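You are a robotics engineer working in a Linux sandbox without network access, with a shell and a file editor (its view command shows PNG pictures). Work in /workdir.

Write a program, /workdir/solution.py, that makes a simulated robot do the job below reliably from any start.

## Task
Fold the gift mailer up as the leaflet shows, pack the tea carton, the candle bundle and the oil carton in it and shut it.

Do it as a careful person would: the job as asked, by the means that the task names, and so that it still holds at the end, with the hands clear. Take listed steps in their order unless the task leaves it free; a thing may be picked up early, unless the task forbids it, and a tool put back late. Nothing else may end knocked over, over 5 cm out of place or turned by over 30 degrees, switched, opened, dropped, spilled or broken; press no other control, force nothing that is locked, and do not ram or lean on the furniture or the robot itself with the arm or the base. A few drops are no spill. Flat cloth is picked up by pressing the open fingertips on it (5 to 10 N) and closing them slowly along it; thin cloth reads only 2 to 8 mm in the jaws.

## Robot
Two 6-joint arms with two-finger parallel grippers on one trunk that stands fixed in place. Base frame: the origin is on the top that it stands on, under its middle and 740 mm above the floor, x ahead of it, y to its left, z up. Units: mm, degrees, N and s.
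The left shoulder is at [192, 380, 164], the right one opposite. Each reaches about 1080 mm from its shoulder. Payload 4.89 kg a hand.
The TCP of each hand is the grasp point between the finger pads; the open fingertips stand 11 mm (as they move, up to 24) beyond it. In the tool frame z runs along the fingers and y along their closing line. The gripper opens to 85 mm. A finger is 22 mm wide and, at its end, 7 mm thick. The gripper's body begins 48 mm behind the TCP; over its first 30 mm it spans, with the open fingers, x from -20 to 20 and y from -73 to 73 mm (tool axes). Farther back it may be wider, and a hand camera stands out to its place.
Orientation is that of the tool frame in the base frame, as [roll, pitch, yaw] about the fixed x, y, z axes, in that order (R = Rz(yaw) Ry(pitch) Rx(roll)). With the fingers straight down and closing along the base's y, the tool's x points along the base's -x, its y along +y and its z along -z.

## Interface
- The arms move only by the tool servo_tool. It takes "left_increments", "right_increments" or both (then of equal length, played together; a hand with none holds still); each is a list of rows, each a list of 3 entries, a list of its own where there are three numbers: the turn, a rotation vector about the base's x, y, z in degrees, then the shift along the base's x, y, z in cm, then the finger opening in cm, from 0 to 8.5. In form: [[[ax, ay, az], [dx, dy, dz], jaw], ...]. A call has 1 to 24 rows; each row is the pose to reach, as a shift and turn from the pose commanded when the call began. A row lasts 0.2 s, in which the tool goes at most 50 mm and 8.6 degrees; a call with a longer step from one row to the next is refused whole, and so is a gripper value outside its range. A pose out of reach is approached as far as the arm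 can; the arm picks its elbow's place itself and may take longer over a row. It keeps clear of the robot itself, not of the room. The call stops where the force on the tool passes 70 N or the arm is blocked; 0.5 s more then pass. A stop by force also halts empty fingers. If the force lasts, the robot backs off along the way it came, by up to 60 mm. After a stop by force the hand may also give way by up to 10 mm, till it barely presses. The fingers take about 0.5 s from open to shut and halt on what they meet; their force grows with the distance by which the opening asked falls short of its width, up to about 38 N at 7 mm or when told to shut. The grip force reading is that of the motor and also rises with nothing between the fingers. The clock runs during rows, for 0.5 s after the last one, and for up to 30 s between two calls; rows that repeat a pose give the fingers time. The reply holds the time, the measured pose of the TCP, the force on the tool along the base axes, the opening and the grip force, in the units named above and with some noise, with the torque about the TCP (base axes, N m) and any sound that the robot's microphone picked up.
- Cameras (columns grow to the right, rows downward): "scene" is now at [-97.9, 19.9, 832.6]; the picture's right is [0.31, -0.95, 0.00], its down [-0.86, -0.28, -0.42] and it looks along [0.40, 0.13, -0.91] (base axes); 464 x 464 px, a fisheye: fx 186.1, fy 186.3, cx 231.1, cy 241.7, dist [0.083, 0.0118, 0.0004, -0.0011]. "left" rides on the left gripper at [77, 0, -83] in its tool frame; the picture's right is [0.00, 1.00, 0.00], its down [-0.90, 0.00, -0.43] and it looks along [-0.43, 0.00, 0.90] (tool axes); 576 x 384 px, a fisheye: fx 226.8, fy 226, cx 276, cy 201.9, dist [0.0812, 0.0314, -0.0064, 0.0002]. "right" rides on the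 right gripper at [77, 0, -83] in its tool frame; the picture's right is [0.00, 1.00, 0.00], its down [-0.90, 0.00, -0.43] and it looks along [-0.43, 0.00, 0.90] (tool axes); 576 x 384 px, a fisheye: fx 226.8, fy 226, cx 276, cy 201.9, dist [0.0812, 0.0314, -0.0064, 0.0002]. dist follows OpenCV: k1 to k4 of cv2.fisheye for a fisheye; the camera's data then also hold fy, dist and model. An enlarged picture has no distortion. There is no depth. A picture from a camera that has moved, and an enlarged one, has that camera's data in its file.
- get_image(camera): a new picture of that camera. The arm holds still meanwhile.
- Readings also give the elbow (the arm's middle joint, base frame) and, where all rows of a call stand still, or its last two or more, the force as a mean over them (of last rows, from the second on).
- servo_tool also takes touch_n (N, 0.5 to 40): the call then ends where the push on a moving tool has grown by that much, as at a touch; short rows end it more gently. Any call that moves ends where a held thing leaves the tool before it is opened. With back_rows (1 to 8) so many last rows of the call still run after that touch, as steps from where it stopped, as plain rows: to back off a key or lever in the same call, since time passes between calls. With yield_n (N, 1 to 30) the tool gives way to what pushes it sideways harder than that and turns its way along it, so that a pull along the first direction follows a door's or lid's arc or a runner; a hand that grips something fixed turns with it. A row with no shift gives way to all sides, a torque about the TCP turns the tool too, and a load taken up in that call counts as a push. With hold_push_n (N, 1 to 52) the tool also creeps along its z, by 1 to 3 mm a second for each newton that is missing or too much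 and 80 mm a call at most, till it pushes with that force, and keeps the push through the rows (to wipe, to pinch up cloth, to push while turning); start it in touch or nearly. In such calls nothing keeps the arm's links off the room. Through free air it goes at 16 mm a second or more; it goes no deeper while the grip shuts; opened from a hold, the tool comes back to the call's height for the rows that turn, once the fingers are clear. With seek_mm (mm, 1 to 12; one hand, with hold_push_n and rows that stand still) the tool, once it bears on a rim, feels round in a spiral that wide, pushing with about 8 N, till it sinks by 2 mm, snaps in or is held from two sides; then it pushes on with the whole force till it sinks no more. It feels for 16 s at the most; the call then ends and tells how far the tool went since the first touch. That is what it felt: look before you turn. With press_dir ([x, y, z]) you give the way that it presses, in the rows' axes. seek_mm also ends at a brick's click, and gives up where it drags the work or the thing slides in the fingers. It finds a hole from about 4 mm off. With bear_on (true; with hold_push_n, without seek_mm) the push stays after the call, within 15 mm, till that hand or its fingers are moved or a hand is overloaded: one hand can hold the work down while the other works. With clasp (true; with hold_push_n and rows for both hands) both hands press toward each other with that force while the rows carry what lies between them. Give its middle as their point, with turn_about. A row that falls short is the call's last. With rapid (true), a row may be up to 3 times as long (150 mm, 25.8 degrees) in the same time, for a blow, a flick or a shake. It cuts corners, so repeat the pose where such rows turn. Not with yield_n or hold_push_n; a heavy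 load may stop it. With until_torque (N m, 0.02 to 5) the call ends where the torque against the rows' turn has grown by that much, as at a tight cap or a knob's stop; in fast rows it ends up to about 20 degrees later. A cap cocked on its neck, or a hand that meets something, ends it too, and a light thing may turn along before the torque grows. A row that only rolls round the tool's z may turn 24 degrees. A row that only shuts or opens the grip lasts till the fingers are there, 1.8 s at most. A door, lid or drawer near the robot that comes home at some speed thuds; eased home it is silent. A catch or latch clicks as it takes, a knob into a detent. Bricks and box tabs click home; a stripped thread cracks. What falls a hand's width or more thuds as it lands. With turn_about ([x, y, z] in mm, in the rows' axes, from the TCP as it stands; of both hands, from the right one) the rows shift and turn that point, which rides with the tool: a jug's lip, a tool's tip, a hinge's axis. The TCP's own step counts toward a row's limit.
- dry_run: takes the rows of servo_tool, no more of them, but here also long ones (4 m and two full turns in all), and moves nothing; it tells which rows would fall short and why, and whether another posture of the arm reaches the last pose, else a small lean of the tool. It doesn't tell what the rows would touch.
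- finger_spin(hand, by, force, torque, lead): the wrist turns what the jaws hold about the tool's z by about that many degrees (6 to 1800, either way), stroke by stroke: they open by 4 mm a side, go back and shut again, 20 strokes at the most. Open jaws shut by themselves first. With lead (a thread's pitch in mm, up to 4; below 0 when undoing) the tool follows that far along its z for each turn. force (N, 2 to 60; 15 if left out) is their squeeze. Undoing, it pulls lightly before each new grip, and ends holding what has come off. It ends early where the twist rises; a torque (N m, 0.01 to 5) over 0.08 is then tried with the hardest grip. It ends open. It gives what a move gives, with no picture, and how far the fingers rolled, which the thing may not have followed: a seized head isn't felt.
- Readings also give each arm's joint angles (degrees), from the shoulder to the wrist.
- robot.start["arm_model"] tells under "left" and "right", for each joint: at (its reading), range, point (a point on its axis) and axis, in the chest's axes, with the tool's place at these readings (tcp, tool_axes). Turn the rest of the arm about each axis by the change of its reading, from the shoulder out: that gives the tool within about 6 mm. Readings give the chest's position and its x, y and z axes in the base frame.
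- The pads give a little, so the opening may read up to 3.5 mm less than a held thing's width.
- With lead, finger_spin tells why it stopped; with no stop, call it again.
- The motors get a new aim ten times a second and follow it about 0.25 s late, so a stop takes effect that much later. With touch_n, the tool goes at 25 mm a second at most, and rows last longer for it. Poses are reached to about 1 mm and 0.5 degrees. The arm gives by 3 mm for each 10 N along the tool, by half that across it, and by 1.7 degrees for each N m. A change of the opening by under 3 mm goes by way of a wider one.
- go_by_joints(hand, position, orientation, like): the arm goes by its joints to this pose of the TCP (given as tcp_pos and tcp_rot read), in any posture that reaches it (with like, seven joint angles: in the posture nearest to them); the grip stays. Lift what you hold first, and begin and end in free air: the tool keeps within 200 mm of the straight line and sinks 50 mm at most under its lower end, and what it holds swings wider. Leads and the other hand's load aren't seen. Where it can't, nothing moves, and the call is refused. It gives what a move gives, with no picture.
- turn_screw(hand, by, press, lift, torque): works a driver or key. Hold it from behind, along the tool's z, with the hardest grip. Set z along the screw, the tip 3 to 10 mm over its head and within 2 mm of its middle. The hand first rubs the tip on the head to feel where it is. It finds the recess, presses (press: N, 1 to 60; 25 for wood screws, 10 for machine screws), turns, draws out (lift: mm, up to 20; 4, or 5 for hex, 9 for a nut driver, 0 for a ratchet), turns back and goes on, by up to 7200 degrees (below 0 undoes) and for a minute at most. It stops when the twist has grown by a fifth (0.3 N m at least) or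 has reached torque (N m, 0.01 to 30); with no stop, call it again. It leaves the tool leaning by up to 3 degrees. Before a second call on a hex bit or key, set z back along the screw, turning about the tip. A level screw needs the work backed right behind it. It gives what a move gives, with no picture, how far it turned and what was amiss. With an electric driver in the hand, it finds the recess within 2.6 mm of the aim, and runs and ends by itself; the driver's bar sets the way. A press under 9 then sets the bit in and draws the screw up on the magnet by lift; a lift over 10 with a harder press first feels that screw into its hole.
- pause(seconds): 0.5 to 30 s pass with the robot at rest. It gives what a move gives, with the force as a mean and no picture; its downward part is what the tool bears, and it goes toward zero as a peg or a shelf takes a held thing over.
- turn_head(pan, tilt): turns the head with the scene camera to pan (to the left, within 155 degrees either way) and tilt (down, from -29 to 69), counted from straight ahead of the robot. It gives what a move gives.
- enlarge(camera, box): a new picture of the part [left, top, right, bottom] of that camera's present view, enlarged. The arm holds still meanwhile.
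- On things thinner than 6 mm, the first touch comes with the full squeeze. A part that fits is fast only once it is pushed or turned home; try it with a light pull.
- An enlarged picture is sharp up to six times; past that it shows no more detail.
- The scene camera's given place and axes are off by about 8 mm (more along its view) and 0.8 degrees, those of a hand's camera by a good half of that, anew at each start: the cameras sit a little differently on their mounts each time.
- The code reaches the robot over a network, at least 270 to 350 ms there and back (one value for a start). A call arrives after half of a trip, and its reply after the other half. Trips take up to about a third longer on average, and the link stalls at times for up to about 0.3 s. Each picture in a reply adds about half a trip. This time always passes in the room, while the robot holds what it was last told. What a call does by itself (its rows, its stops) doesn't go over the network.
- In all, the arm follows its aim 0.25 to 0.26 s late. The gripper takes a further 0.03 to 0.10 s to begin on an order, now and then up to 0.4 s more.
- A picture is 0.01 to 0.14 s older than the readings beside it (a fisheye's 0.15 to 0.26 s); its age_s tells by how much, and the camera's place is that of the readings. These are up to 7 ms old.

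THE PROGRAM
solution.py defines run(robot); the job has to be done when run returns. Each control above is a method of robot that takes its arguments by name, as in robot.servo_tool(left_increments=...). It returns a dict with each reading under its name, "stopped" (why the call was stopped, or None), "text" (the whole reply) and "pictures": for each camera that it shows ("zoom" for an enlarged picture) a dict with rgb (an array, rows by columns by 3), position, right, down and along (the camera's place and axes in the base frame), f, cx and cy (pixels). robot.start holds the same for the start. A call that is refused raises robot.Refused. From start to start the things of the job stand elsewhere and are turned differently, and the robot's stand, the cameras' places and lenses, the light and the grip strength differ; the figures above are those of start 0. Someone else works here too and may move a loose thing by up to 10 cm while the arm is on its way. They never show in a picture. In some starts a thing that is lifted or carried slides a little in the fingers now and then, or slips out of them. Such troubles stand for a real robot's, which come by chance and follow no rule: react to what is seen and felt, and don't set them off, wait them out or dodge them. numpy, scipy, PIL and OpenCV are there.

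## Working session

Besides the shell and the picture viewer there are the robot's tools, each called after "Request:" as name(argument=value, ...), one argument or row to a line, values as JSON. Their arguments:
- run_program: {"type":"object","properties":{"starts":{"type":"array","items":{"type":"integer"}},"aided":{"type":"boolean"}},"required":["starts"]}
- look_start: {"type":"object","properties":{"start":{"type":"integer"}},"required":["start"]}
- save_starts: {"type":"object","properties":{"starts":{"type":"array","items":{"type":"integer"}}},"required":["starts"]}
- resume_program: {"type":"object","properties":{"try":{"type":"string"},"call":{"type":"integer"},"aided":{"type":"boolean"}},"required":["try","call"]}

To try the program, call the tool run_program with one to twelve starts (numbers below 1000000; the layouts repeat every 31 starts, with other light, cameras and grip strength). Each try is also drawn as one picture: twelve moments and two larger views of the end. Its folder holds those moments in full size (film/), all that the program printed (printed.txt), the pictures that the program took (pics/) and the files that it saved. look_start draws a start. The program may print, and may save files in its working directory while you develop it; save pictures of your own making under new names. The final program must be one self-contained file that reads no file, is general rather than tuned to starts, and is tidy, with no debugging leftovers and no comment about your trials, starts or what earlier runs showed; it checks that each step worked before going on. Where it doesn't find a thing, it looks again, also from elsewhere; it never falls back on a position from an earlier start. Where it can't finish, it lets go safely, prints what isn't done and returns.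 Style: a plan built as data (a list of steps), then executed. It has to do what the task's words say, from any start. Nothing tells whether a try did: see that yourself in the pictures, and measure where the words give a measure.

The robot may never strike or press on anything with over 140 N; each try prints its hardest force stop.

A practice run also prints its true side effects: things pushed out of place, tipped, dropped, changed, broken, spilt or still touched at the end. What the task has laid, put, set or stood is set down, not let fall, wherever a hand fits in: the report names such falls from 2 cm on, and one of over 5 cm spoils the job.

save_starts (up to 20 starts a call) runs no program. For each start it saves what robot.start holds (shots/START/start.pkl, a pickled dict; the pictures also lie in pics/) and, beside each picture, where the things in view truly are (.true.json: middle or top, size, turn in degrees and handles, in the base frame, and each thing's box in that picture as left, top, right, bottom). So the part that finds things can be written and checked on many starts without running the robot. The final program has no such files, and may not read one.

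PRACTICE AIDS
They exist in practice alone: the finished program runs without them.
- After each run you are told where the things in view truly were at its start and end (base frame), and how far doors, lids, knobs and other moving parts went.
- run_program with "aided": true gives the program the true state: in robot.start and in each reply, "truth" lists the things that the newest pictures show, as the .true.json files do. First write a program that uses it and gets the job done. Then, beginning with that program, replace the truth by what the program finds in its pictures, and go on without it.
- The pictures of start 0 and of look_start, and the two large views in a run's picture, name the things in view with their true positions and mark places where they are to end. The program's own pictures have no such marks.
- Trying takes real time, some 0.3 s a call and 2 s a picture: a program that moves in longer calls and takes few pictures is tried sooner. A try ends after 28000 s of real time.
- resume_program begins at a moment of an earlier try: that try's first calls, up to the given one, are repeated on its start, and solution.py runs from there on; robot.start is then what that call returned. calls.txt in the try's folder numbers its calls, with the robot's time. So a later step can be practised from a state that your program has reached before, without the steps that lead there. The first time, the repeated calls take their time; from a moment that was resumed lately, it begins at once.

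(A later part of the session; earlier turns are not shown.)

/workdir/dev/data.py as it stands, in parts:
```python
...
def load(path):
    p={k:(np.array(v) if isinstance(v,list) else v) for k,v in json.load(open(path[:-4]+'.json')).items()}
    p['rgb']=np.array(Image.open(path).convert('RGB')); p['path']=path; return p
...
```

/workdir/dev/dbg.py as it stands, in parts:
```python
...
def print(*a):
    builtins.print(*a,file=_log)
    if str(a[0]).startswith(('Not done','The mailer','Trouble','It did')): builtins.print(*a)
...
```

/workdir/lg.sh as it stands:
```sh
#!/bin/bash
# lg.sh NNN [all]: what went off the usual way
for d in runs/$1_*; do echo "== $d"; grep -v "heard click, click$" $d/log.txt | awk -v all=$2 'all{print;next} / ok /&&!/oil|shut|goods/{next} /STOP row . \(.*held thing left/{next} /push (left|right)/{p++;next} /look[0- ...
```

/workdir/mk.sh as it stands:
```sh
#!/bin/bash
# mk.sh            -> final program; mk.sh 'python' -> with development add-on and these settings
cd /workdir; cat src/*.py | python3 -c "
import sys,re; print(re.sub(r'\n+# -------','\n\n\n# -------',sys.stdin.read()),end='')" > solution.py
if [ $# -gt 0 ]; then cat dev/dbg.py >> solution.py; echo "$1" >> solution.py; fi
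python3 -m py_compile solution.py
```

Request:
run_program(
  starts=[53,37,55,45,49,50,51,52,54,56,57,59],
  aided=true,
)

```text
start 53: the program ran to its end; ended at 1165 s after 467 calls; force stops 0; side effects: gift board was pushed out of place; picture: runs/084_start53/film.png
truly, at the start (base frame, mm): gift mailer middle [36.0, -175.0, 2.0], turned -80.0 degrees; tea carton middle [418.0, -441.0, 18.0], turned -87.0 degrees; gift mailer inside top [40.0, -174.0, 3.0], turned -80.0 degrees; candle bundle middle [258.0, -443.0, 18.0], turned -92.0 degrees; oil carton middle [338.0, -442.0, 20.0], turned -87.0 degrees; mailer leaflet middle [500.0, -85.0, 133.0], turned -88.0 degrees; gift mailer tuck flap middle [312.0, -129.0, 2.0], turned to -0.0 degrees (shut 90.0, open 0.0); gift mailer left lid wing middle [205.0, -33.0, 2.0], turned to 0.0 degrees (shut 90.0, open 0.0); gift mailer lid middle [223.0, -144.0, 2.0], turned to 0.0 degrees (shut 90.0, open 0.0)
truly, at the end (base frame, mm): gift mailer middle [257.0, -5.0, 2.0], turned -92.0 degrees; gift mailer inside top [261.0, -5.0, 3.0], turned -92.0 degrees; order board middle [329.0, -524.0, 4.0], turned -114.0 degrees
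truly, parts that move: gift mailer tuck flap turns from 90 (shut) to 0 (open) degrees: -0 at the start, -0 to 124.1 on the way, 88.5 at the end; gift mailer left lid wing turns from 90 (shut) to 0 (open) degrees: 0 at the start, 0 to 152.8 on the way, 89.6 at the end; gift mailer lid turns from 90 (shut) to 0 (open) degrees: 0 at the start, -62.7 to 91.1 on the way, 91 at the end; gift mailer right lid wing turns from 90 (shut) to 0 (open) degrees: 0 at the start, -6.6 to 152.7 on the way, 89.5 at the end; gift mailer back wall turns from 90 (shut) to 0 (open) degrees: -0 at the start, -0 to 160.2 on the way, 91.1 at the end; gift mailer right back ear turns from 90 (shut) to 0 (open) degrees: 0 at the start, -75.1 to 157 on the way, 89.6 at the end; gift mailer left back ear turns from 90 (shut) to 0 (open) degrees: 0 at the start, -75.1 to 146.7 on the way, 89.6 at the end; gift mailer right outer wall turns from 90 (shut) to 0 (open) degrees: 0 at the start, 0 to 90.4 on the way, 89.7 at the end
The mailer is folded, packed and shut.

start 37: the program ran to its end; ended at 1004 s after 401 calls; force stops 0; side effects: none; picture: runs/084_start37/film.png
truly, at the start (base frame, mm): gift mailer middle [107.0, -189.0, 2.0], turned -85.0 degrees; tea carton middle [326.0, -626.0, 18.0], turned -166.0 degrees; gift mailer inside top [111.0, -189.0, 3.0], turned -85.0 degrees; candle bundle middle [292.0, -470.0, 18.0], turned -171.0 degrees; oil carton middle [309.0, -548.0, 20.0], turned -166.0 degrees; mailer leaflet middle [562.0, -203.0, 133.0], turned -87.0 degrees; gift mailer tuck flap middle [386.0, -163.0, 2.0], turned to -0.0 degrees (shut 90.0, open 0.0); gift mailer left lid wing middle [286.0, -59.0, 2.0], turned to 0.0 degrees (shut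 90.0, open 0.0); gift mailer lid middle [296.0, -171.0, 2.0], turned to -0.0 degrees (shut 90.0, open 0.0); gift mailer right lid wing middle [307.0, -283.0, 2.0], turned to 0.0 degrees (shut 90.0, open 0.0); gift mailer left back ear middle [190.0, -58.0, 2.0], turned to 0.0 degrees (shut 90.0, open 0.0); gift mailer back wall middle [203.0, -180.0, 2.0], turned to -0.0 degrees (shut 90.0, open 0.0); gift mailer right back ear middle [213.0, -302.0, 2.0], turned to 0.0 degrees (shut 90.0, open 0.0)
truly, at the end (base frame, mm): gift mailer middle [298.0, -5.0, 2.0], turned -94.0 degrees; gift mailer inside top [302.0, -5.0, 3.0], turned -94.0 degrees; order board middle [308.0, -543.0, 4.0], turned -168.0 degrees
truly, parts that move: gift mailer tuck flap turns from 90 (shut) to 0 (open) degrees: -0 at the start, -0.9 to 124 on the way, 88.5 at the end; gift mailer left lid wing turns from 90 (shut) to 0 (open) degrees: 0 at the start, -1 to 153.8 on the way, 90.1 at the end; gift mailer lid turns from 90 (shut) to 0 (open) degrees: -0 at the start, -61.8 to 91.1 on the way, 91 at the end; gift mailer right lid wing turns from 90 (shut) to 0 (open) degrees: 0 at the start, -7.5 to 153.6 on the way, 90 at the end; gift mailer left back ear turns from 90 (shut) to 0 (open) degrees: 0 at the start, -75.6 to 146.8 on the way, 89.6 at the end; gift mailer back wall turns from 90 (shut) to 0 (open) degrees: -0 at the start, -0 to 160.4 on the way, 91.1 at the end; gift mailer right back ear turns from 90 (shut) to 0 (open) degrees: 0 at the start, -75.6 to 155.9 on the way, 89.6 at the end; gift mailer left outer wall turns from 90 (shut) to 0 (open) degrees: 0 at the start, 0 to 90.1 on the way, 89.7 at the end
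The mailer is folded, packed and shut.

start 55: the program ran to its end; ended at 1050 s after 427 calls; force stops 0; side effects: none; picture: runs/084_start55/film.png
truly, at the start (base frame, mm): gift mailer middle [54.0, -183.0, 2.0], turned -101.0 degrees; tea carton middle [232.0, -547.0, 18.0], turned 86.0 degrees; gift mailer inside top [58.0, -184.0, 3.0], turned -101.0 degrees; candle bundle middle [391.0, -565.0, 18.0], turned 81.0 degrees; oil carton middle [311.0, -556.0, 20.0], turned 86.0 degrees; mailer leaflet middle [549.0, -204.0, 133.0], turned -82.0 degrees; gift mailer left lid wing middle [262.0, -109.0, 2.0], turned to 0.0 degrees (shut 90.0, open 0.0); gift mailer tuck flap middle [329.0, -237.0, 2.0], turned to -0.0 degrees (shut 90.0, open 0.0); gift mailer lid middle [240.0, -219.0, 2.0], turned to -0.0 degrees (shut 90.0, open 0.0); gift mailer left back ear middle [170.0, -81.0, 2.0], turned to 0.0 degrees (shut 90.0, open 0.0)
truly, at the end (base frame, mm): gift mailer middle [286.0, -4.0, 2.0], turned -92.0 degrees; gift mailer inside top [290.0, -4.0, 3.0], turned -92.0 degrees; order board middle [311.0, -556.0, 4.0], turned 84.0 degrees
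truly, parts that move: gift mailer left lid wing turns from 90 (shut) to 0 (open) degrees: 0 at the start, -0.3 to 151.4 on the way, 89.1 at the end; gift mailer tuck flap turns from 90 (shut) to 0 (open) degrees: -0 at the start, -0.5 to 122.8 on the way, 88.5 at the end; gift mailer lid turns from 90 (shut) to 0 (open) degrees: -0 at the start, -62.2 to 91.1 on the way, 91 at the end; gift mailer left back ear turns from 90 (shut) to 0 (open) degrees: 0 at the start, -76.1 to 147.5 on the way, 89.6 at the end; gift mailer back wall turns from 90 (shut) to 0 (open) degrees: -0 at the start, -0 to 160.5 on the way, 91.1 at the end; gift mailer right lid wing turns from 90 (shut) to 0 (open) degrees: 0 at the start, -8.1 to 151.1 on the way, 89.2 at the end; gift mailer left inner wall turns from 90 (shut) to 0 (open) degrees: 0 at the start, 0 to 108.6 on the way, 93.6 at the end; gift mailer left outer wall turns from 90 (shut) to 0 (open) degrees: 0 at the start, 0 to 90.3 on the way, 89.6 at the end
Trouble while trying to fold the right back ear in: the right hand does not get there.
The mailer is folded, packed and shut.

start 45: the program ran to its end; ended at 900 s after 321 calls; force stops 5, the hardest at 83 N; side effects: none; picture: runs/084_start45/film.png
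truly, at the start (base frame, mm): gift mailer middle [270.0, 313.0, 2.0], turned 80.0 degrees; tea carton middle [234.0, 675.0, 18.0], turned -97.0 degrees; gift mailer inside top [266.0, 313.0, 3.0], turned 80.0 degrees; candle bundle middle [76.0, 700.0, 18.0], turned -102.0 degrees; oil carton middle [155.0, 688.0, 20.0], turned -97.0 degrees; order board middle [150.0, 689.0, 4.0], turned -99.0 degrees; gift mailer left front ear middle [342.0, 176.0, 2.0], turned to -0.0 degrees (shut 90.0, open 0.0); gift mailer left inner wall middle [235.0, 109.0, 2.0], turned to 0.0 degrees (shut 90.0, open 0.0); gift mailer left wall top middle [242.0, 145.0, 2.0], turned to 0.0 degrees (shut 90.0, open 0.0); gift mailer left outer wall middle [248.0, 182.0, 2.0], turned to 0.0 degrees (shut 90.0, open 0.0); gift mailer front wall middle [364.0, 297.0, 2.0], turned to 0.0 degrees (shut 90.0, open 0.0); gift mailer right inner wall middle [305.0, 516.0, 2.0], turned to 0.0 degrees (shut 90.0, open 0.0); gift mailer right lid wing middle [102.0, 456.0, 2.0], turned to 0.0 degrees (shut 90.0, open 0.0)
truly, at the end (base frame, mm): gift mailer middle [319.0, 0.0, 2.0], turned -88.0 degrees; tea carton middle [234.0, 675.0, 18.0], turned -97.0 degrees; gift mailer inside top [323.0, 1.0, 3.0], turned -88.0 degrees; candle bundle middle [76.0, 700.0, 18.0], turned -102.0 degrees; oil carton middle [155.0, 688.0, 20.0], turned -97.0 degrees; order board middle [150.0, 689.0, 4.0], turned -99.0 degrees
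truly, parts that move: gift mailer left front ear turns from 90 (shut) to 0 (open) degrees: -0 at the start, -27.9 to 151.8 on the way, 85.6 at the end; gift mailer left inner wall turns from 90 (shut) to 0 (open) degrees: 0 at the start, 0 to 87.2 on the way, 47.7 at the end; gift mailer left wall top turns from 90 (shut) to 0 (open) degrees: 0 at the start, -0.8 to 98.9 on the way, 63.5 at the end; gift mailer left outer wall turns from 90 (shut) to 0 (open) degrees: 0 at the start, 0 to 90.4 on the way, 50.1 at the end; gift mailer front wall turns from 90 (shut) to 0 (open) degrees: 0 at the start, 0 to 147.1 on the way, 87.3 at the end; gift mailer right inner wall turns from 90 (shut) to 0 (open) degrees: 0 at the start, 0 to 0.1 on the way, -0 at the end; gift mailer right lid wing turns from 90 (shut) to 0 (open) degrees: 0 at the start, -0.2 to 0.1 on the way, -0.2 at the end; gift mailer right wall top turns from 90 (shut) to 0 (open) degrees: 0 at the start, -0.1 to 0 on the way, -0.1 at the end
Trouble while trying to roll the left wall in and lock its tabs: stopped in row 3 (right hand): the force on the tool passed its limit at 70 N (the readings are from after the stop).
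Trouble while trying to roll the left wall in and lock its tabs: stopped in row 7 (left hand): the force on the tool passed its limit at 72 N (the readings are from after the stop).
Trouble while trying to roll the left wall in and lock its tabs: stopped in row 8 (left hand): the force on the tool passed its limit at 72 N (the readings are from after the stop).
Trouble while trying to roll the left wall in and lock its tabs: stopped in row 8 (left hand): the force on the tool passed its limit at 76 N (the readings are from after the stop).
Trouble while trying to roll the left wall in and lock its tabs: stopped in row 8 (left hand): the force on the tool passed its limit at 83 N (the readings are from after the stop).
Not done: roll the left wall in and lock its tabs; swing the right wall up; roll the right wall in and lock its tabs; pack the tea carton; pack the candle bundle; pack the oil carton; fold the right wing in; fold the left wing in; tuck the flap in and shut the lid.

start 49: the program ran to its end; ended at 907 s after 327 calls; force stops 4, the hardest at 80 N; side effects: none; picture: runs/084_start49/film.png
truly, at the start (base frame, mm): gift mailer middle [258.0, 344.0, 2.0], turned 67.0 degrees; tea carton middle [70.0, 740.0, 18.0], turned 58.0 degrees; gift mailer inside top [254.0, 346.0, 3.0], turned 67.0 degrees; candle bundle middle [202.0, 651.0, 18.0], turned 53.0 degrees; oil carton middle [136.0, 695.0, 20.0], turned 58.0 degrees; gift mailer left front ear middle [298.0, 195.0, 2.0], turned to -0.0 degrees (shut 90.0, open 0.0); order board middle [140.0, 693.0, 4.0], turned 56.0 degrees; gift mailer front wall middle [346.0, 308.0, 2.0], turned to 0.0 degrees (shut 90.0, open 0.0); gift mailer left inner wall middle [179.0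, 153.0, 2.0], turned to 0.0 degrees (shut 90.0, open 0.0); gift mailer left wall top middle [193.0, 187.0, 2.0], turned to 0.0 degrees (shut 90.0, open 0.0); gift mailer right inner wall middle [337.0, 535.0, 2.0], turned to 0.0 degrees (shut 90.0, open 0.0); gift mailer left outer wall middle [207.0, 222.0, 2.0], turned to 0.0 degrees (shut 90.0, open 0.0); gift mailer right wall top middle [323.0, 501.0, 2.0], turned to 0.0 degrees (shut 90.0, open 0.0); gift mailer right back ear middle [218.0, 493.0, 2.0], turned to 0.0 degrees (shut 90.0, open 0.0)
truly, at the end (base frame, mm): gift mailer middle [316.0, 2.0, 2.0], turned -90.0 degrees; tea carton middle [70.0, 740.0, 18.0], turned 58.0 degrees; gift mailer inside top [320.0, 2.0, 3.0], turned -90.0 degrees; candle bundle middle [202.0, 651.0, 18.0], turned 53.0 degrees; oil carton middle [136.0, 695.0, 20.0], turned 58.0 degrees; order board middle [140.0, 693.0, 4.0], turned 56.0 degrees
truly, parts that move: gift mailer left front ear turns from 90 (shut) to 0 (open) degrees: -0 at the start, -27.9 to 150.4 on the way, 88.1 at the end; gift mailer front wall turns from 90 (shut) to 0 (open) degrees: 0 at the start, 0 to 147.1 on the way, 87.3 at the end; gift mailer left inner wall turns from 90 (shut) to 0 (open) degrees: 0 at the start, 0 to 71.9 on the way, 43 at the end; gift mailer left wall top turns from 90 (shut) to 0 (open) degrees: 0 at the start, -0.9 to 98.5 on the way, 50.6 at the end; gift mailer right inner wall turns from 90 (shut) to 0 (open) degrees: 0 at the start, 0 to 0.1 on the way, -0 at the end; gift mailer left outer wall turns from 90 (shut) to 0 (open) degrees: 0 at the start, 0 to 90.5 on the way, 68.7 at the end; gift mailer right wall top turns from 90 (shut) to 0 (open) degrees: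 0 at the start, -0.1 to 0 on the way, -0.1 at the end; gift mailer right back ear turns from 90 (shut) to 0 (open) degrees: 0 at the start, -74.9 to 158.7 on the way, 75.7 at the end
Trouble while trying to roll the left wall in and lock its tabs: stopped in row 5 (right hand): the force on the tool passed its limit at 70 N (the readings are from after the stop).
It did not work to roll the left wall in and lock its tabs.
Trouble while trying to roll the left wall in and lock its tabs: stopped in row 5 (right hand): the force on the tool passed its limit at 70 N (the readings are from after the stop).
Trouble while trying to roll the left wall in and lock its tabs: stopped in row 8 (left hand): the force on the tool passed its limit at 71 N (the readings are from after the stop).
Trouble while trying to roll the left wall in and lock its tabs: stopped in row 8 (left hand): the force on the tool passed its limit at 80 N (the readings are from after the stop).
Not done: roll the left wall in and lock its tabs; swing the right wall up; roll the right wall in and lock its tabs; pack the tea carton; pack the candle bundle; pack the oil carton; fold the right wing in; fold the left wing in; tuck the flap in and shut the lid.

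start 50: the program ran to its end; ended at 1075 s after 435 calls; force stops 0; side effects: none; picture: runs/084_start50/film.png
truly, at the start (base frame, mm): gift mailer middle [234.0, 363.0, 2.0], turned 120.0 degrees; tea carton middle [166.0, 740.0, 18.0], turned 93.0 degrees; gift mailer inside top [230.0, 361.0, 3.0], turned 120.0 degrees; candle bundle middle [326.0, 744.0, 18.0], turned 88.0 degrees; oil carton middle [246.0, 742.0, 20.0], turned 93.0 degrees; gift mailer left inner wall middle [338.0, 185.0, 2.0], turned to 0.0 degrees (shut 90.0, open 0.0); gift mailer left wall top middle [320.0, 217.0, 2.0], turned to 0.0 degrees (shut 90.0, open 0.0); gift mailer left front ear middle [377.0, 305.0, 2.0], turned to -0.0 degrees (shut 90.0, open 0.0); gift mailer left outer wall middle [301.0, 249.0, 2.0], turned to 0.0 degrees (shut 90.0, open 0.0); order board middle [251.0, 742.0, 4.0], turned 91.0 degrees; gift mailer left back ear middle [214.0, 210.0, 2.0], turned to 0.0 degrees (shut 90.0, open 0.0)
truly, at the end (base frame, mm): gift mailer middle [319.0, 1.0, 2.0], turned -91.0 degrees; tea carton middle [352.0, 21.0, 13.0], turned -91.0 degrees; gift mailer inside top [323.0, 1.0, 3.0], turned -91.0 degrees; candle bundle middle [297.0, 17.0, 13.0], turned -93.0 degrees; oil carton middle [324.0, -60.0, 15.0], turned -1.0 degrees; order board middle [251.0, 742.0, 4.0], turned 91.0 degrees
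truly, parts that move: gift mailer left inner wall turns from 90 (shut) to 0 (open) degrees: 0 at the start, 0 to 106.9 on the way, 94.2 at the end; gift mailer left wall top turns from 90 (shut) to 0 (open) degrees: 0 at the start, -0.8 to 98 on the way, 85.2 at the end; gift mailer left front ear turns from 90 (shut) to 0 (open) degrees: -0 at the start, -26.9 to 154.2 on the way, 89.6 at the end; gift mailer left outer wall turns from 90 (shut) to 0 (open) degrees: 0 at the start, 0 to 90.4 on the way, 89.6 at the end; gift mailer left back ear turns from 90 (shut) to 0 (open) degrees: 0 at the start, -74.2 to 149.5 on the way, 89.6 at the end; gift mailer right front ear turns from 90 (shut) to 0 (open) degrees: -0 at the start, -26.9 to 151.6 on the way, 89.5 at the end; gift mailer left lid wing turns from 90 (shut) to 0 (open) degrees: 0 at the start, -1 to 151.7 on the way, 89.2 at the end; gift mailer back wall turns from 90 (shut) to 0 (open) degrees: -0 at the start, -0 to 159.9 on the way, 91.1 at the end
The mailer is folded, packed and shut.

start 51: the program ran to its end; ended at 999 s after 403 calls; force stops 0; side effects: none; picture: runs/084_start51/film.png
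truly, at the start (base frame, mm): gift mailer middle [348.0, 237.0, 2.0], turned 106.0 degrees; tea carton middle [131.0, 659.0, 18.0], turned 79.0 degrees; gift mailer inside top [344.0, 236.0, 3.0], turned 106.0 degrees; candle bundle middle [287.0, 624.0, 18.0], turned 74.0 degrees; oil carton middle [209.0, 641.0, 20.0], turned 79.0 degrees; gift mailer left inner wall middle [406.0, 39.0, 2.0], turned to 0.0 degrees (shut 90.0, open 0.0); gift mailer left wall top middle [396.0, 74.0, 2.0], turned to 0.0 degrees (shut 90.0, open 0.0); gift mailer left outer wall middle [385.0, 110.0, 2.0], turned to 0.0 degrees (shut 90.0, open 0.0); gift mailer left back ear middle [292.0, 93.0, 2.0], turned to 0.0 degrees (shut 90.0, open 0.0); gift mailer left front ear middle [473.0, 146.0, 2.0], turned to -0.0 degrees (shut 90.0, open 0.0); order board middle [214.0, 640.0, 4.0], turned 77.0 degrees; gift mailer left lid wing middle [197.0, 76.0, 2.0], turned to 0.0 degrees (shut 90.0, open 0.0); gift mailer back wall middle [256.0, 210.0, 2.0], turned to -0.0 degrees (shut 90.0, open 0.0); gift mailer front wall middle [439.0, 264.0, 2.0], turned to 0.0 degrees (shut 90.0, open 0.0); gift mailer lid middle [166.0, 184.0, 2.0], turned to -0.0 degrees (shut 90.0, open 0.0)
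truly, at the end (base frame, mm): gift mailer middle [318.0, -4.0, 2.0], turned -91.0 degrees; tea carton middle [352.0, 18.0, 13.0], turned -91.0 degrees; gift mailer inside top [322.0, -4.0, 3.0], turned -91.0 degrees; candle bundle middle [295.0, 17.0, 13.0], turned -90.0 degrees; oil carton middle [322.0, -68.0, 15.0], turned -1.0 degrees; order board middle [214.0, 640.0, 4.0], turned 77.0 degrees
truly, parts that move: gift mailer left inner wall turns from 90 (shut) to 0 (open) degrees: 0 at the start, 0 to 109.1 on the way, 98.9 at the end; gift mailer left wall top turns from 90 (shut) to 0 (open) degrees: 0 at the start, -0.8 to 98.6 on the way, 80.4 at the end; gift mailer left outer wall turns from 90 (shut) to 0 (open) degrees: 0 at the start, 0 to 90.4 on the way, 89.7 at the end; gift mailer left back ear turns from 90 (shut) to 0 (open) degrees: 0 at the start, -74.9 to 148.7 on the way, 89.6 at the end; gift mailer left front ear turns from 90 (shut) to 0 (open) degrees: -0 at the start, -27.9 to 152.6 on the way, 89.5 at the end; gift mailer left lid wing turns from 90 (shut) to 0 (open) degrees: 0 at the start, -0.1 to 152.7 on the way, 89.4 at the end; gift mailer back wall turns from 90 (shut) to 0 (open) degrees: -0 at the start, -0 to 160.2 on the way, 91.1 at the end; gift mailer front wall turns from 90 (shut) to 0 (open) degrees: 0 at the start, 0 to 147.1 on the way, 83.8 at the end
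The mailer is folded, packed and shut.

start 52: the program ran to its end; ended at 958 s after 385 calls; force stops 1, the hardest at 70 N; side effects: none; picture: runs/084_start52/film.png
truly, at the start (base frame, mm): gift mailer middle [288.0, 266.0, 2.0], turned 63.0 degrees; tea carton middle [78.0, 717.0, 18.0], turned 69.0 degrees; gift mailer inside top [284.0, 268.0, 3.0], turned 63.0 degrees; candle bundle middle [225.0, 655.0, 18.0], turned 64.0 degrees; oil carton middle [151.0, 686.0, 20.0], turned 69.0 degrees; gift mailer left front ear middle [317.0, 115.0, 2.0], turned to -0.0 degrees (shut 90.0, open 0.0); gift mailer front wall middle [373.0, 224.0, 2.0], turned to 0.0 degrees (shut 90.0, open 0.0); order board middle [156.0, 684.0, 4.0], turned 67.0 degrees; gift mailer left outer wall middle [228.0, 148.0, 2.0], turned to 0.0 degrees (shut 90.0, open 0.0); gift mailer left wall top middle [212.0, 114.0, 2.0], turned to 0.0 degrees (shut 90.0, open 0.0); gift mailer left inner wall middle [195.0, 81.0, 2.0], turned to 0.0 degrees (shut 90.0, open 0.0); gift mailer right front ear middle [427.0, 334.0, 2.0], turned to -0.0 degrees (shut 90.0, open 0.0); gift mailer left back ear middle [148.0, 199.0, 2.0], turned to 0.0 degrees (shut 90.0, open 0.0); gift mailer right outer wall middle [347.0, 385.0, 2.0], turned to 0.0 degrees (shut 90.0, open 0.0); gift mailer back wall middle [202.0, 309.0, 2.0], turned to -0.0 degrees (shut 90.0, open 0.0)
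truly, at the end (base frame, mm): gift mailer middle [321.0, -1.0, 2.0], turned -91.0 degrees; tea carton middle [355.0, 28.0, 13.0], turned -91.0 degrees; gift mailer inside top [325.0, -1.0, 3.0], turned -91.0 degrees; candle bundle middle [293.0, 19.0, 13.0], turned -91.0 degrees; oil carton middle [333.0, -60.0, 15.0], turned 0.0 degrees; order board middle [156.0, 684.0, 4.0], turned 67.0 degrees
truly, parts that move: gift mailer left front ear turns from 90 (shut) to 0 (open) degrees: -0 at the start, -24.3 to 151.3 on the way, 89.5 at the end; gift mailer front wall turns from 90 (shut) to 0 (open) degrees: 0 at the start, 0 to 145.3 on the way, 84.3 at the end; gift mailer left outer wall turns from 90 (shut) to 0 (open) degrees: 0 at the start, 0 to 90.4 on the way, 89.6 at the end; gift mailer left wall top turns from 90 (shut) to 0 (open) degrees: 0 at the start, -0.9 to 97.9 on the way, 86.4 at the end; gift mailer left inner wall turns from 90 (shut) to 0 (open) degrees: 0 at the start, 0 to 109.5 on the way, 93 at the end; gift mailer right front ear turns from 90 (shut) to 0 (open) degrees: -0 at the start, -24.3 to 151.6 on the way, 89.5 at the end; gift mailer left back ear turns from 90 (shut) to 0 (open) degrees: 0 at the start, -75.3 to 148.5 on the way, 89.6 at the end; gift mailer right outer wall turns from 90 (shut) to 0 (open) degrees: 0 at the start, 0 to 90.5 on the way, 89.6 at the end
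Trouble while trying to find the mailer and the goods: stopped in row 7 (right hand): the force on the tool passed its limit at 70 N (the readings are from after the stop).
The mailer is folded, packed and shut.

start 54: the program ran to its end; ended at 933 s after 374 calls; force stops 0; side effects: none; picture: runs/084_start54/film.png
truly, at the start (base frame, mm): gift mailer middle [294.0, 341.0, 2.0], turned 76.0 degrees; tea carton middle [354.0, 761.0, 18.0], turned -85.0 degrees; gift mailer inside top [290.0, 341.0, 3.0], turned 76.0 degrees; candle bundle middle [194.0, 752.0, 18.0], turned -90.0 degrees; oil carton middle [274.0, 757.0, 20.0], turned -85.0 degrees; gift mailer left front ear middle [356.0, 199.0, 2.0], turned to -0.0 degrees (shut 90.0, open 0.0); order board middle [269.0, 757.0, 4.0], turned -87.0 degrees; gift mailer left inner wall middle [244.0, 140.0, 2.0], turned to 0.0 degrees (shut 90.0, open 0.0); gift mailer left wall top middle [253.0, 176.0, 2.0], turned to 0.0 degrees (shut 90.0, open 0.0); gift mailer left outer wall middle [262.0, 212.0, 2.0], turned to 0.0 degrees (shut 90.0, open 0.0); gift mailer front wall middle [386.0, 318.0, 2.0], turned to 0.0 degrees (shut 90.0, open 0.0)
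truly, at the end (base frame, mm): gift mailer middle [317.0, -2.0, 2.0], turned -93.0 degrees; tea carton middle [351.0, 18.0, 13.0], turned 87.0 degrees; gift mailer inside top [321.0, -3.0, 3.0], turned -93.0 degrees; candle bundle middle [290.0, 17.0, 13.0], turned 86.0 degrees; oil carton middle [318.0, -63.0, 15.0], turned 177.0 degrees; order board middle [269.0, 757.0, 4.0], turned -87.0 degrees
truly, parts that move: gift mailer left front ear turns from 90 (shut) to 0 (open) degrees: -0 at the start, -27.9 to 152.5 on the way, 89.5 at the end; gift mailer left inner wall turns from 90 (shut) to 0 (open) degrees: 0 at the start, 0 to 106.9 on the way, 96.2 at the end; gift mailer left wall top turns from 90 (shut) to 0 (open) degrees: 0 at the start, -0.8 to 99.1 on the way, 83.1 at the end; gift mailer left outer wall turns from 90 (shut) to 0 (open) degrees: 0 at the start, 0 to 90.4 on the way, 89.6 at the end; gift mailer front wall turns from 90 (shut) to 0 (open) degrees: 0 at the start, 0 to 147.1 on the way, 84 at the end; gift mailer right inner wall turns from 90 (shut) to 0 (open) degrees: 0 at the start, 0 to 106.9 on the way, 98.8 at the end; gift mailer right wall top turns from 90 (shut) to 0 (open) degrees: 0 at the start, -0.9 to 98.2 on the way, 80.5 at the end; gift mailer left back ear turns from 90 (shut) to 0 (open) degrees: 0 at the start, -74.3 to 148.6 on the way, 89.6 at the end
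The mailer is folded, packed and shut.

start 56: the program ran to its end; ended at 938 s after 378 calls; force stops 0; side effects: none; picture: runs/084_start56/film.png
truly, at the start (base frame, mm): gift mailer middle [260.0, 238.0, 2.0], turned 118.0 degrees; tea carton middle [260.0, 718.0, 18.0], turned -85.0 degrees; gift mailer inside top [257.0, 236.0, 3.0], turned 118.0 degrees; candle bundle middle [100.0, 710.0, 18.0], turned -90.0 degrees; oil carton middle [180.0, 714.0, 20.0], turned -85.0 degrees; gift mailer left front ear middle [401.0, 174.0, 2.0], turned to -0.0 degrees (shut 90.0, open 0.0); gift mailer left inner wall middle [358.0, 55.0, 2.0], turned to 0.0 degrees (shut 90.0, open 0.0); gift mailer left wall top middle [341.0, 88.0, 2.0], turned to 0.0 degrees (shut 90.0, open 0.0); gift mailer left outer wall middle [323.0, 121.0, 2.0], turned to 0.0 degrees (shut 90.0, open 0.0); order board middle [175.0, 714.0, 4.0], turned -87.0 degrees; gift mailer left back ear middle [235.0, 85.0, 2.0], turned to 0.0 degrees (shut 90.0, open 0.0); gift mailer front wall middle [344.0, 282.0, 2.0], turned to 0.0 degrees (shut 90.0, open 0.0); gift mailer back wall middle [176.0, 192.0, 2.0], turned to -0.0 degrees (shut 90.0, open 0.0); gift mailer left lid wing middle [146.0, 49.0, 2.0], turned to 0.0 degrees (shut 90.0, open 0.0); gift mailer right front ear middle [286.0, 390.0, 2.0], turned to -0.0 degrees (shut 90.0, open 0.0); gift mailer lid middle [93.0, 148.0, 2.0], turned to 0.0 degrees (shut 90.0, open 0.0)
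truly, at the end (base frame, mm): gift mailer middle [322.0, -4.0, 2.0], turned -91.0 degrees; tea carton middle [356.0, 21.0, 13.0], turned 89.0 degrees; gift mailer inside top [326.0, -4.0, 3.0], turned -91.0 degrees; candle bundle middle [296.0, 13.0, 13.0], turned 90.0 degrees; oil carton middle [329.0, -65.0, 15.0], turned 178.0 degrees; order board middle [175.0, 714.0, 4.0], turned -87.0 degrees
truly, parts that move: gift mailer left front ear turns from 90 (shut) to 0 (open) degrees: -0 at the start, -36.9 to 153.5 on the way, 89.6 at the end; gift mailer left inner wall turns from 90 (shut) to 0 (open) degrees: 0 at the start, 0 to 108.8 on the way, 98.9 at the end; gift mailer left wall top turns from 90 (shut) to 0 (open) degrees: 0 at the start, -0.8 to 99.3 on the way, 80.4 at the end; gift mailer left outer wall turns from 90 (shut) to 0 (open) degrees: 0 at the start, 0 to 90.4 on the way, 89.7 at the end; gift mailer left back ear turns from 90 (shut) to 0 (open) degrees: 0 at the start, -73.3 to 148.2 on the way, 89.6 at the end; gift mailer front wall turns from 90 (shut) to 0 (open) degrees: 0 at the start, 0 to 149.2 on the way, 83.9 at the end; gift mailer back wall turns from 90 (shut) to 0 (open) degrees: -0 at the start, -0 to 159.6 on the way, 91.1 at the end; gift mailer left lid wing turns from 90 (shut) to 0 (open) degrees: 0 at the start, -0.9 to 151.5 on the way, 89.2 at the end
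The mailer is folded, packed and shut.

start 57: the program ran to its end; ended at 955 s after 376 calls; force stops 0; side effects: none; picture: runs/084_start57/film.png
truly, at the start (base frame, mm): gift mailer middle [266.0, 351.0, 2.0], turned 59.0 degrees; tea carton middle [160.0, 724.0, 18.0], turned 93.0 degrees; gift mailer inside top [263.0, 353.0, 3.0], turned 59.0 degrees; candle bundle middle [320.0, 726.0, 18.0], turned 88.0 degrees; oil carton middle [240.0, 725.0, 20.0], turned 93.0 degrees; gift mailer left front ear middle [284.0, 198.0, 2.0], turned to -0.0 degrees (shut 90.0, open 0.0); order board middle [245.0, 725.0, 4.0], turned 91.0 degrees; gift mailer left inner wall middle [159.0, 174.0, 2.0], turned to 0.0 degrees (shut 90.0, open 0.0); gift mailer left wall top middle [178.0, 206.0, 2.0], turned to 0.0 degrees (shut 90.0, open 0.0); gift mailer front wall middle [348.0, 302.0, 2.0], turned to 0.0 degrees (shut 90.0, open 0.0); gift mailer left outer wall middle [198.0, 238.0, 2.0], turned to 0.0 degrees (shut 90.0, open 0.0)
truly, at the end (base frame, mm): gift mailer middle [304.0, 2.0, 2.0], turned -92.0 degrees; tea carton middle [337.0, 33.0, 13.0], turned -93.0 degrees; gift mailer inside top [308.0, 2.0, 3.0], turned -92.0 degrees; candle bundle middle [274.0, 29.0, 13.0], turned -91.0 degrees; oil carton middle [303.0, -57.0, 15.0], turned -3.0 degrees; order board middle [245.0, 725.0, 4.0], turned 91.0 degrees
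truly, parts that move: gift mailer left front ear turns from 90 (shut) to 0 (open) degrees: -0 at the start, -27.9 to 151.3 on the way, 89.5 at the end; gift mailer left inner wall turns from 90 (shut) to 0 (open) degrees: 0 at the start, 0 to 109 on the way, 98.9 at the end; gift mailer left wall top turns from 90 (shut) to 0 (open) degrees: 0 at the start, -0.9 to 98.9 on the way, 80.4 at the end; gift mailer front wall turns from 90 (shut) to 0 (open) degrees: 0 at the start, 0 to 146.9 on the way, 83.9 at the end; gift mailer left outer wall turns from 90 (shut) to 0 (open) degrees: 0 at the start, 0 to 90.4 on the way, 89.7 at the end; gift mailer right inner wall turns from 90 (shut) to 0 (open) degrees: 0 at the start, 0 to 110 on the way, 98.4 at the end; gift mailer right wall top turns from 90 (shut) to 0 (open) degrees: 0 at the start, -0.9 to 96.4 on the way, 80.9 at the end; gift mailer right back ear turns from 90 (shut) to 0 (open) degrees: 0 at the start, -71.4 to 156.8 on the way, 89.6 at the end
The mailer is folded, packed and shut.

start 59: the program ran to its end; ended at 966 s after 376 calls; force stops 0; side effects: none; picture: runs/084_start59/film.png
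truly, at the start (base frame, mm): gift mailer middle [290.0, 260.0, 2.0], turned 70.0 degrees; tea carton middle [216.0, 682.0, 18.0], turned 77.0 degrees; gift mailer inside top [286.0, 262.0, 3.0], turned 70.0 degrees; candle bundle middle [370.0, 641.0, 18.0], turned 72.0 degrees; oil carton middle [293.0, 662.0, 20.0], turned 77.0 degrees; gift mailer left front ear middle [337.0, 113.0, 2.0], turned to -0.0 degrees (shut 90.0, open 0.0); gift mailer right inner wall middle [360.0, 455.0, 2.0], turned to 0.0 degrees (shut 90.0, open 0.0); gift mailer right wall top middle [348.0, 420.0, 2.0], turned to 0.0 degrees (shut 90.0, open 0.0); gift mailer front wall middle [379.0, 228.0, 2.0], turned to 0.0 degrees (shut 90.0, open 0.0); gift mailer right outer wall middle [335.0, 385.0, 2.0], turned to 0.0 degrees (shut 90.0, open 0.0); gift mailer right back ear middle [243.0, 408.0, 2.0], turned to 0.0 degrees (shut 90.0, open 0.0); order board middle [298.0, 660.0, 4.0], turned 75.0 degrees; gift mailer right front ear middle [420.0, 344.0, 2.0], turned to -0.0 degrees (shut 90.0, open 0.0); gift mailer left outer wall middle [245.0, 136.0, 2.0], turned to 0.0 degrees (shut 90.0, open 0.0); gift mailer left wall top middle [232.0, 101.0, 2.0], turned to 0.0 degrees (shut 90.0, open 0.0); gift mailer right lid wing middle [149.0, 431.0, 2.0], turned to 0.0 degrees (shut 90.0, open 0.0)
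truly, at the end (base frame, mm): gift mailer middle [311.0, 3.0, 2.0], turned -96.0 degrees; tea carton middle [347.0, 27.0, 13.0], turned -96.0 degrees; gift mailer inside top [315.0, 2.0, 3.0], turned -96.0 degrees; candle bundle middle [290.0, 27.0, 13.0], turned -94.0 degrees; oil carton middle [308.0, -60.0, 15.0], turned -5.0 degrees; order board middle [298.0, 660.0, 4.0], turned 75.0 degrees
truly, parts that move: gift mailer left front ear turns from 90 (shut) to 0 (open) degrees: -0 at the start, -24.3 to 150.6 on the way, 89.5 at the end; gift mailer right inner wall turns from 90 (shut) to 0 (open) degrees: 0 at the start, 0 to 110.4 on the way, 99.6 at the end; gift mailer right wall top turns from 90 (shut) to 0 (open) degrees: 0 at the start, -0.8 to 92.7 on the way, 79.7 at the end; gift mailer front wall turns from 90 (shut) to 0 (open) degrees: 0 at the start, 0 to 145.3 on the way, 83.9 at the end; gift mailer right outer wall turns from 90 (shut) to 0 (open) degrees: 0 at the start, 0 to 90.5 on the way, 89.7 at the end; gift mailer right back ear turns from 90 (shut) to 0 (open) degrees: 0 at the start, -74.3 to 156.9 on the way, 89.6 at the end; gift mailer right front ear turns from 90 (shut) to 0 (open) degrees: -0 at the start, -24.3 to 151.8 on the way, 89.5 at the end; gift mailer left outer wall turns from 90 (shut) to 0 (open) degrees: 0 at the start, 0 to 90.4 on the way, 89.6 at the end
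The mailer is folded, packed and shut.
```

```bash
cd /workdir; ./lg.sh 084 | grep -v "find the mailer\|pack the oil carton tea\|The mailer is folded"
```

```text
== runs/084_start37
 [114] look1 err [-2.7,-1.4,-0.3] [] | 390,318,y-20 
 [150] look1 err [-2.7,-1.4,-0.3] [86,-30,6,-42,-42] | 391,319,y-20 B89 LBE-42 L-32 RBE-42 T14
 [310] no oil
 [317] off can -0.4 [-3.1,0.6,-6.6]
 [336] off oil 2.5 [0.5,-0.2,-1.5]
[400] t=997 ok tuck the flap in and shut the lid tea [-27,33,13] y1 t0 | can [-21,-32,13] y2 t0 | oil [62,4,15] y-89 t0
2 pushes
== runs/084_start45
 [216] STOP row 3 (right hand): the force on the tool passed l[-89,20,29]F[-1,0,6] r[30,-1,6]F[0,1,0]
Trouble while trying to roll the left wall in and lock its tabs: stopped in row 3 (right hand): the force on the tool passed its limit at 70 N (the re
 [239] STOP row 7 (left hand): the force on the tool passed i l[-78,2,67]F[-2,1,9] r[31,2,6]F[1,0,1]
Trouble while trying to roll the left wall in and lock its tabs: stopped in row 7 (left hand): the force on the tool passed its limit at 72 N (the rea
 [269] STOP row 8 (left hand): the force on the tool passed i l[-94,19,42]F[-10,1,10] r[30,3,6]F[3,-2,9]
Trouble while trying to roll the left wall in and lock its tabs: stopped in row 8 (left hand): the force on the tool passed its limit at 72 N (the rea
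 [292] STOP row 8 (left hand): the force on the tool passed i l[-74,2,66]F[4,-1,13] r[29,3,6]F[0,0,1]
Trouble while trying to roll the left wall in and lock its tabs: stopped in row 8 (left hand): the force on the tool passed its limit at 76 N (the rea
 [315] STOP row 8 (left hand): the force on the tool passed i l[-74,3,66]F[0,1,13] r[30,2,6]F[4,-3,11]
Trouble while trying to roll the left wall in and lock its tabs: stopped in row 8 (left hand): the force on the tool passed its limit at 83 N (the rea
[321] t=900 FAILED roll the left wall in and lock its tabs 
Not done: roll the left wall in and lock its tabs; swing the right wall up; roll the right wall in and lock its tabs; pack the tea carton; pack the ca
2 pushes
== runs/084_start49
 [213] STOP row 5 (right hand): the force on the tool passed l[-89,16,27]F[0,0,-2] r[31,0,6]F[1,0,3]
Trouble while trying to roll the left wall in and lock its tabs: stopped in row 5 (right hand): the force on the tool passed its limit at 70 N (the re
It did not work to roll the left wall in and lock its tabs.
 [254] STOP row 5 (right hand): the force on the tool passed l[-60,-72,49]F[0,0,0] r[30,1,7]F[0,0,2]
Trouble while trying to roll the left wall in and lock its tabs: stopped in row 5 (right hand): the force on the tool passed its limit at 70 N (the re
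 [285] STOP row 8 (left hand): the force on the tool passed i l[-89,20,40]F[1,0,5] r[28,1,6]F[0,0,5]
Trouble while trying to roll the left wall in and lock its tabs: stopped in row 8 (left hand): the force on the tool passed its limit at 71 N (the rea
 [322] STOP row 8 (left hand): the force on the tool passed i l[-79,2,65]F[2,0,13] r[30,1,6]F[0,0,4]
Trouble while trying to roll the left wall in and lock its tabs: stopped in row 8 (left hand): the force on the tool passed its limit at 80 N (the rea
[327] t=907 FAILED roll the left wall in and lock its tabs 
Not done: roll the left wall in and lock its tabs; swing the right wall up; roll the right wall in and lock its tabs; pack the tea carton; pack the ca
2 pushes
== runs/084_start50
 [351] off can 1.8 [-2.1,0.3,-6.2]
 [370] off oil 4.8 [0.0,0.4,-1.6]
[434] t=1068 ok tuck the flap in and shut the lid tea [-21,33,13] y0 t0 | can [-16,-22,13] y-2 t0 | oil [61,6,15] y90 t0
6 pushes
== runs/084_start51
 [276] no can
 [276] no oil
 [307] off can 2.4 [-1.2,-0.4,-7.8]
 [337] off oil 1.1 [-2.3,-0.1,-1.7]
[402] t=993 ok tuck the flap in and shut the lid tea [-23,34,13] y0 t0 | can [-21,-23,13] y1 t0 | oil [64,5,15] y90 t0
2 pushes
== runs/084_start52
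 [40] STOP row 7 (right hand): the force on the tool passed l[498,180,300]F[0,0,0] r[-394,-320,1]F[0,0,-1]
 [269] find oil [11.0,20.0,8.0] 7.5
 [277] off tea -3.9 [-1.3,-0.1,-4.5]
 [301] off can 1.1 [-1.5,-0.6,-6.2]
 [320] off oil 11.5 [0.2,0.0,-1.9]
[384] t=952 ok tuck the flap in and shut the lid tea [-30,33,13] y0 t0 | can [-20,-28,13] y0 t0 | oil [59,13,15] y91 t0
2 pushes
== runs/084_start53
 [34] find tea [-1.0,-24.0,-5.0] 7.2
 [34] find can [-0.0,-43.0,70.0] 12.9
 [34] find oil [-0.0,-23.0,11.0] 7.1
 [341] off tea 0.1 [-2.0,0.3,-0.8]
 [372] no oil
[466] t=1158 ok tuck the flap in and shut the lid tea [-21,33,13] y-180 t0 | can [-22,-31,13] y-1 t0 | oil [62,0,15] y91 t0
6 pushes
== runs/084_start54
 [265] off tea 7.9 [6.4,0.4,-4.2]
 [289] off can 7.8 [5.3,0.0,-6.3]
 [308] off oil 7.2 [4.4,0.1,-3.0]
[373] t=926 ok tuck the flap in and shut the lid tea [-22,33,13] y-180 t0 | can [-18,-28,13] y179 t0 | oil [61,4,15] y-90 t0
2 pushes
== runs/084_start55
Trouble while trying to fold the right back ear in: the right hand does not get there.
 [311] no can
 [311] no oil
 [318] off tea -0.8 [-5.2,0.1,-4.4]
 [342] off can 0.5 [-4.5,0.6,-7.2]
 [361] off oil 1.1 [-4.6,-0.2,-3.2]
[426] t=1043 ok tuck the flap in and shut the lid tea [-29,32,13] y0 t0 | can [-23,-31,13] y3 t0 | oil [61,7,15] y-91 t0
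3 pushes
== runs/084_start56
 [312] off oil 4.2 [-0.2,0.1,-0.9]
[377] t=932 ok tuck the flap in and shut the lid tea [-26,34,13] y-180 t0 | can [-17,-26,13] y-179 t0 | oil [61,8,15] y-91 t0
2 pushes
== runs/084_start57
 [253] off tea -3.3 [-0.7,-0.1,-4.1]
[375] t=948 ok tuck the flap in and shut the lid tea [-32,32,13] y-1 t0 | can [-26,-31,13] y1 t0 | oil [59,1,15] y89 t0
1 pushes
== runs/084_start59
 [292] off can 2.7 [0.6,-0.3,-8.0]
 [311] off oil 5.0 [3.7,-0.2,-2.1]
[375] t=959 ok tuck the flap in and shut the lid tea [-28,33,13] y0 t0 | can [-22,-23,13] y2 t0 | oil [63,4,15] y91 t0
2 pushes
```

```bash
cd /workdir; for s in 45 49; do grep -A12 "ok swing the left" runs/084_start$s/log.txt | cut -c1-170; grep -B12 "ok swing the left" runs/084_start$s/log.txt | grep look | cut -c1-150; done; sed -n 200,218p runs/084_start45/calls.txt | tr '\n' ';'; echo; sed -n 197,215p runs/084_start49/calls.txt | tr '\n' ';'; echo; python3 - <<'E'
import json,glob
last=None
for f in sorted(glob.glob('/workdir/runs/084_start53/snap_*.json')):
    s=json.load(open(f))
    for t in s['truth']:
        if 'board' in t['name'] and (t['centre'],t['yaw'])!=last: last=(t['centre'],t['yaw']); print(f[-8:],s['tag'],last)
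E
grep push runs/084_start53/log.txt
```

```text
[205] t=534 ok swing the left wall up 
  [213] STOP row 8 (left hand): the held thing left the tool; 
  [216] STOP row 3 (right hand): the force on the tool passed  l[-89, 20, 29]F[-1, 0, 6] r[30, -1, 6]F[0, 1, 0]
Trouble while trying to roll the left wall in and lock its tabs: stopped in row 3 (right hand): the force on the tool passed its limit at 70 N (the readings are from afte
  [223] look1 err [-0.8, 0.1, -0.3] [50, 90, 34] | 315,-1,y-88 B89 F87 LI47 LO89 LT79
  [239] STOP row 7 (left hand): the force on the tool passed i l[-78, 2, 67]F[-2, 1, 9] r[31, 2, 6]F[1, 0, 1]
Trouble while trying to roll the left wall in and lock its tabs: stopped in row 7 (left hand): the force on the tool passed its limit at 72 N (the readings are from after
  [241] STOP row 4 (left hand): the held thing left the tool; 
  [246] look1 err [-1.5, -0.4, -0.3] [51, 42, 65] | 316,0,y-88 LO46 LT64 L-26
  [269] STOP row 8 (left hand): the force on the tool passed i l[-94, 19, 42]F[-10, 1, 10] r[30, 3, 6]F[3, -2, 9]
Trouble while trying to roll the left wall in and lock its tabs: stopped in row 8 (left hand): the force on the tool passed its limit at 72 N (the readings are from after
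  [276] look1 err [-1.0, 0.4, -0.1] [90, 82, 97] | 317,-2,y-88 LO40 L-23
  [292] STOP row 8 (left hand): the force on the tool passed i l[-74, 2, 66]F[4, -1, 13] r[29, 3, 6]F[0, 0, 1]
  [135] look1 err [-0.6, -0.3, -0.3] [86, -30, 6, -42, -42] | 293,-14,y0 B89 LBE-41 L-32 RBE-41 T12
  [160] look1 err [-0.9, -0.5, -0.0] [82] | 315,-2,y-90 B76 F87 RBE87
  [168] look1 err [-0.8, -0.6, -0.1] [82] | 315,-2,y-90 F81 RBE70 RFE89
  [185] look1 err [-1.0, -0.2, -0.0] [82] | 316,-2,y-90 LBE87
  [193] look1 err [-0.3, 0.3, 0.0] [82] | 316,-2,y-90 B79 LBE69 LFE89
  [205] look1 err [-0.7, -0.6, 0.1] [36, 0, 26] | 317,-1,y-90 LBE87 LI26 LO26
[203] t=525 ok swing the left wall up 
  [211] STOP row 8 (left hand): the held thing left the tool; 
  [213] STOP row 5 (right hand): the force on the tool passed  l[-89, 16, 27]F[0, 0, -2] r[31, 0, 6]F[1, 0, 3]
Trouble while trying to roll the left wall in and lock its tabs: stopped in row 5 (right hand): the force on the tool passed its limit at 70 N (the readings are from afte
  [219] look1 err [-0.4, -0.1, -0.1] [90, 82, 97] | 314,4,y-89 B90 F87 LI34 LO50 LT97 L-30
  [247] STOP row 4 (left hand): the held thing left the tool; 
  [250] look1 err [0.1, 0.0, 0.3] [90, 82, 97] | 316,6,y-89 LO40 LT58
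It did not work to roll the left wall in and lock its tabs.
  [254] STOP row 5 (right hand): the force on the tool passed  l[-60, -72, 49]F[0, 0, 0] r[30, 1, 7]F[0, 0, 2]
Trouble while trying to roll the left wall in and lock its tabs: stopped in row 5 (right hand): the force on the tool passed its limit at 70 N (the readings are from afte
  [260] look1 err [0.5, 0.5, 0.3] [90, 82, 97] | 317,5,y-90 
  [277] STOP row 5 (left hand): the held thing left the tool; 
  [280] STOP row 1 (left hand): the held thing left the tool; 
  [133] look1 err [-0.8, 0.4, -0.1] [86, -30, 6, -42, -42] | 292,-16,y0 B89 LBE-42 L-32 RBE-42 T13
  [158] look1 err [-0.4, 0.4, 0.1] [82] | 316,-2,y-90 B82 F87 L-34 RBE93
  [166] look1 err [-0.1, 0.4, 0.0] [82] | 316,-2,y-90 F80 RBE75 RFE89
  [183] look1 err [-0.2, -0.4, 0.0] [82] | 316,-1,y-90 B76 LBE88
  [191] look1 err [0.5, -0.1, 0.0] [82] | 316,-1,y-90 B80 LBE70 LFE88
  [203] look1 err [-1.0, -0.3, -0.0] [36, 0, 26] | 317,-1,y-90 LBE88 LI26 LO26
200 519.2 s servo_tool;201 520.9 s servo_tool;202 526.5 s servo_tool;203 531.3 s servo_tool;204 534.2 s servo_tool;205 534.6 s enlarge;206 540.8 s servo_tool;207 546.5 s servo_tool;208 548.1 s servo_tool;209 550.0 s servo_tool;210 553.1 s servo_tool;211 557.9 s servo_tool;212 561.0 s servo_tool;213 563.8 s servo_tool;214 564.9 s servo_tool;215 566.8 s servo_tool;216 568.2 s servo_tool;217 570.3 s servo_tool;218 573.2 s servo_tool;
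197 508.8 s servo_tool;198 510.2 s servo_tool;199 511.8 s servo_tool;200 517.5 s servo_tool;201 522.4 s servo_tool;202 525.4 s servo_tool;203 525.8 s enlarge;204 532.0 s servo_tool;205 537.6 s servo_tool;206 539.2 s servo_tool;207 541.1 s servo_tool;208 544.1 s servo_tool;209 548.8 s servo_tool;210 552.1 s servo_tool;211 554.9 s servo_tool;212 556.0 s servo_tool;213 557.9 s servo_tool;214 559.6 s servo_tool;215 562.4 s servo_tool;
007.json set the camera right ([333.0, -442.0, 4.0], -89.0)
214.json fold the right back ear in ([329.0, -524.0, 4.0], -114.0)
  [39] push right (137+171j) 147 320.0 from [35.0, -174.0, -80.0]
  [57] push left (-60+311j) -90 64.0 from [52.0, -79.0, -23.0]
  [69] push right (205-56j) 90 256.0 from [43.0, -129.0, -18.0]
  [87] push left (146+200j) 180 32.0 from [63.0, -36.0, 22.0]
  [99] push right (-152-92j) 0 192.0 from [54.0, -41.0, 27.0]
  [115] push left (205+56j) 270 96.0 from [136.0, 47.0, 58.0]
```

```bash
cd /workdir; for d in runs/078_* runs/084_*; do echo ${d#runs/} $(grep -B1 "ok swing the left" $d/log.txt | grep look | sed 's/.*|//') "//" $(grep -B1 "ok swing the right" $d/log.txt | grep look | sed 's/.*|//' | grep -o "RO[0-9]*") "// calls" $(grep -E "ok (swing|roll) the (left|right)" $d/log.txt | sed 's/\].*//; s/\[//' | tr '\n' ' ' | awk '{print $2-$1, $4-$3}'); done; python3 dev/rs.py "D.verbose=2; D.film=150; TRIES=2" "084_start45:205:roll the left:roll the left:RIGHT_HOLD" "084_start49:203:roll the left:roll the left:RIGHT_HOLD"
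```

```text
078_start33 317,0,y-89 LBE87 LI26 LO40 // RO25 // calls 15 10
078_start35 317,0,y-90 LBE87 LI25 LO40 // RO24 // calls 16 11
078_start36 318,-2,y-90 LBE87 LI26 LO40 // RO25 // calls 16 11
078_start37 // // calls
078_start38 316,0,y-90 LBE87 LI26 LO40 // RO25 // calls 16 10
078_start39 314,2,y-90 LBE87 LI25 LO40 // RO24 // calls 16 12
078_start41 317,-2,y-89 B79 LBE86 LI25 LO40 // RO23 // calls 15 10
078_start42 317,-1,y-90 LBE87 LI26 LO41 // RO23 // calls 15 11
078_start43 316,0,y-90 LBE86 LI25 LO40 // RO24 // calls 15 10
078_start44 317,-1,y-90 LBE87 LI26 LO40 // RO23 // calls 15 11
078_start53 // // calls
078_start55 282,-2,y-90 LBE86 LI25 LO40 // RO24 // calls 16 11
084_start37 303,-1,y-90 LBE86 LI26 LO41 // RO26 // calls 16 11
084_start45 317,-1,y-90 LBE87 LI26 LO26 // // calls -205 0
084_start49 317,-1,y-90 LBE88 LI26 LO26 // // calls -203 0
084_start50 317,1,y-90 LBE87 LI26 LO40 // RO25 // calls 16 15
084_start51 318,0,y-90 LBE87 LI26 LO40 // RO25 // calls 16 10
084_start52 318,0,y-90 LBE87 LI27 LO40 // RO25 // calls 15 12
084_start53 258,-1,y-90 LBE86 LI26 LO26 // RO24 // calls 15 10
084_start54 317,0,y-90 LBE87 LI26 LO40 // RO26 // calls 15 11
084_start55 283,-2,y-90 LBE86 LI26 LO40 // RO26 // calls 15 11
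084_start56 316,0,y-90 LBE86 LI26 LO40 // RO25 // calls 16 10
084_start57 316,-1,y-90 LBE87 LI25 LO40 // RO23 // calls 16 10
084_start59 317,1,y-90 LBE87 LI25 LO41 // RO39 // calls 16 11
```

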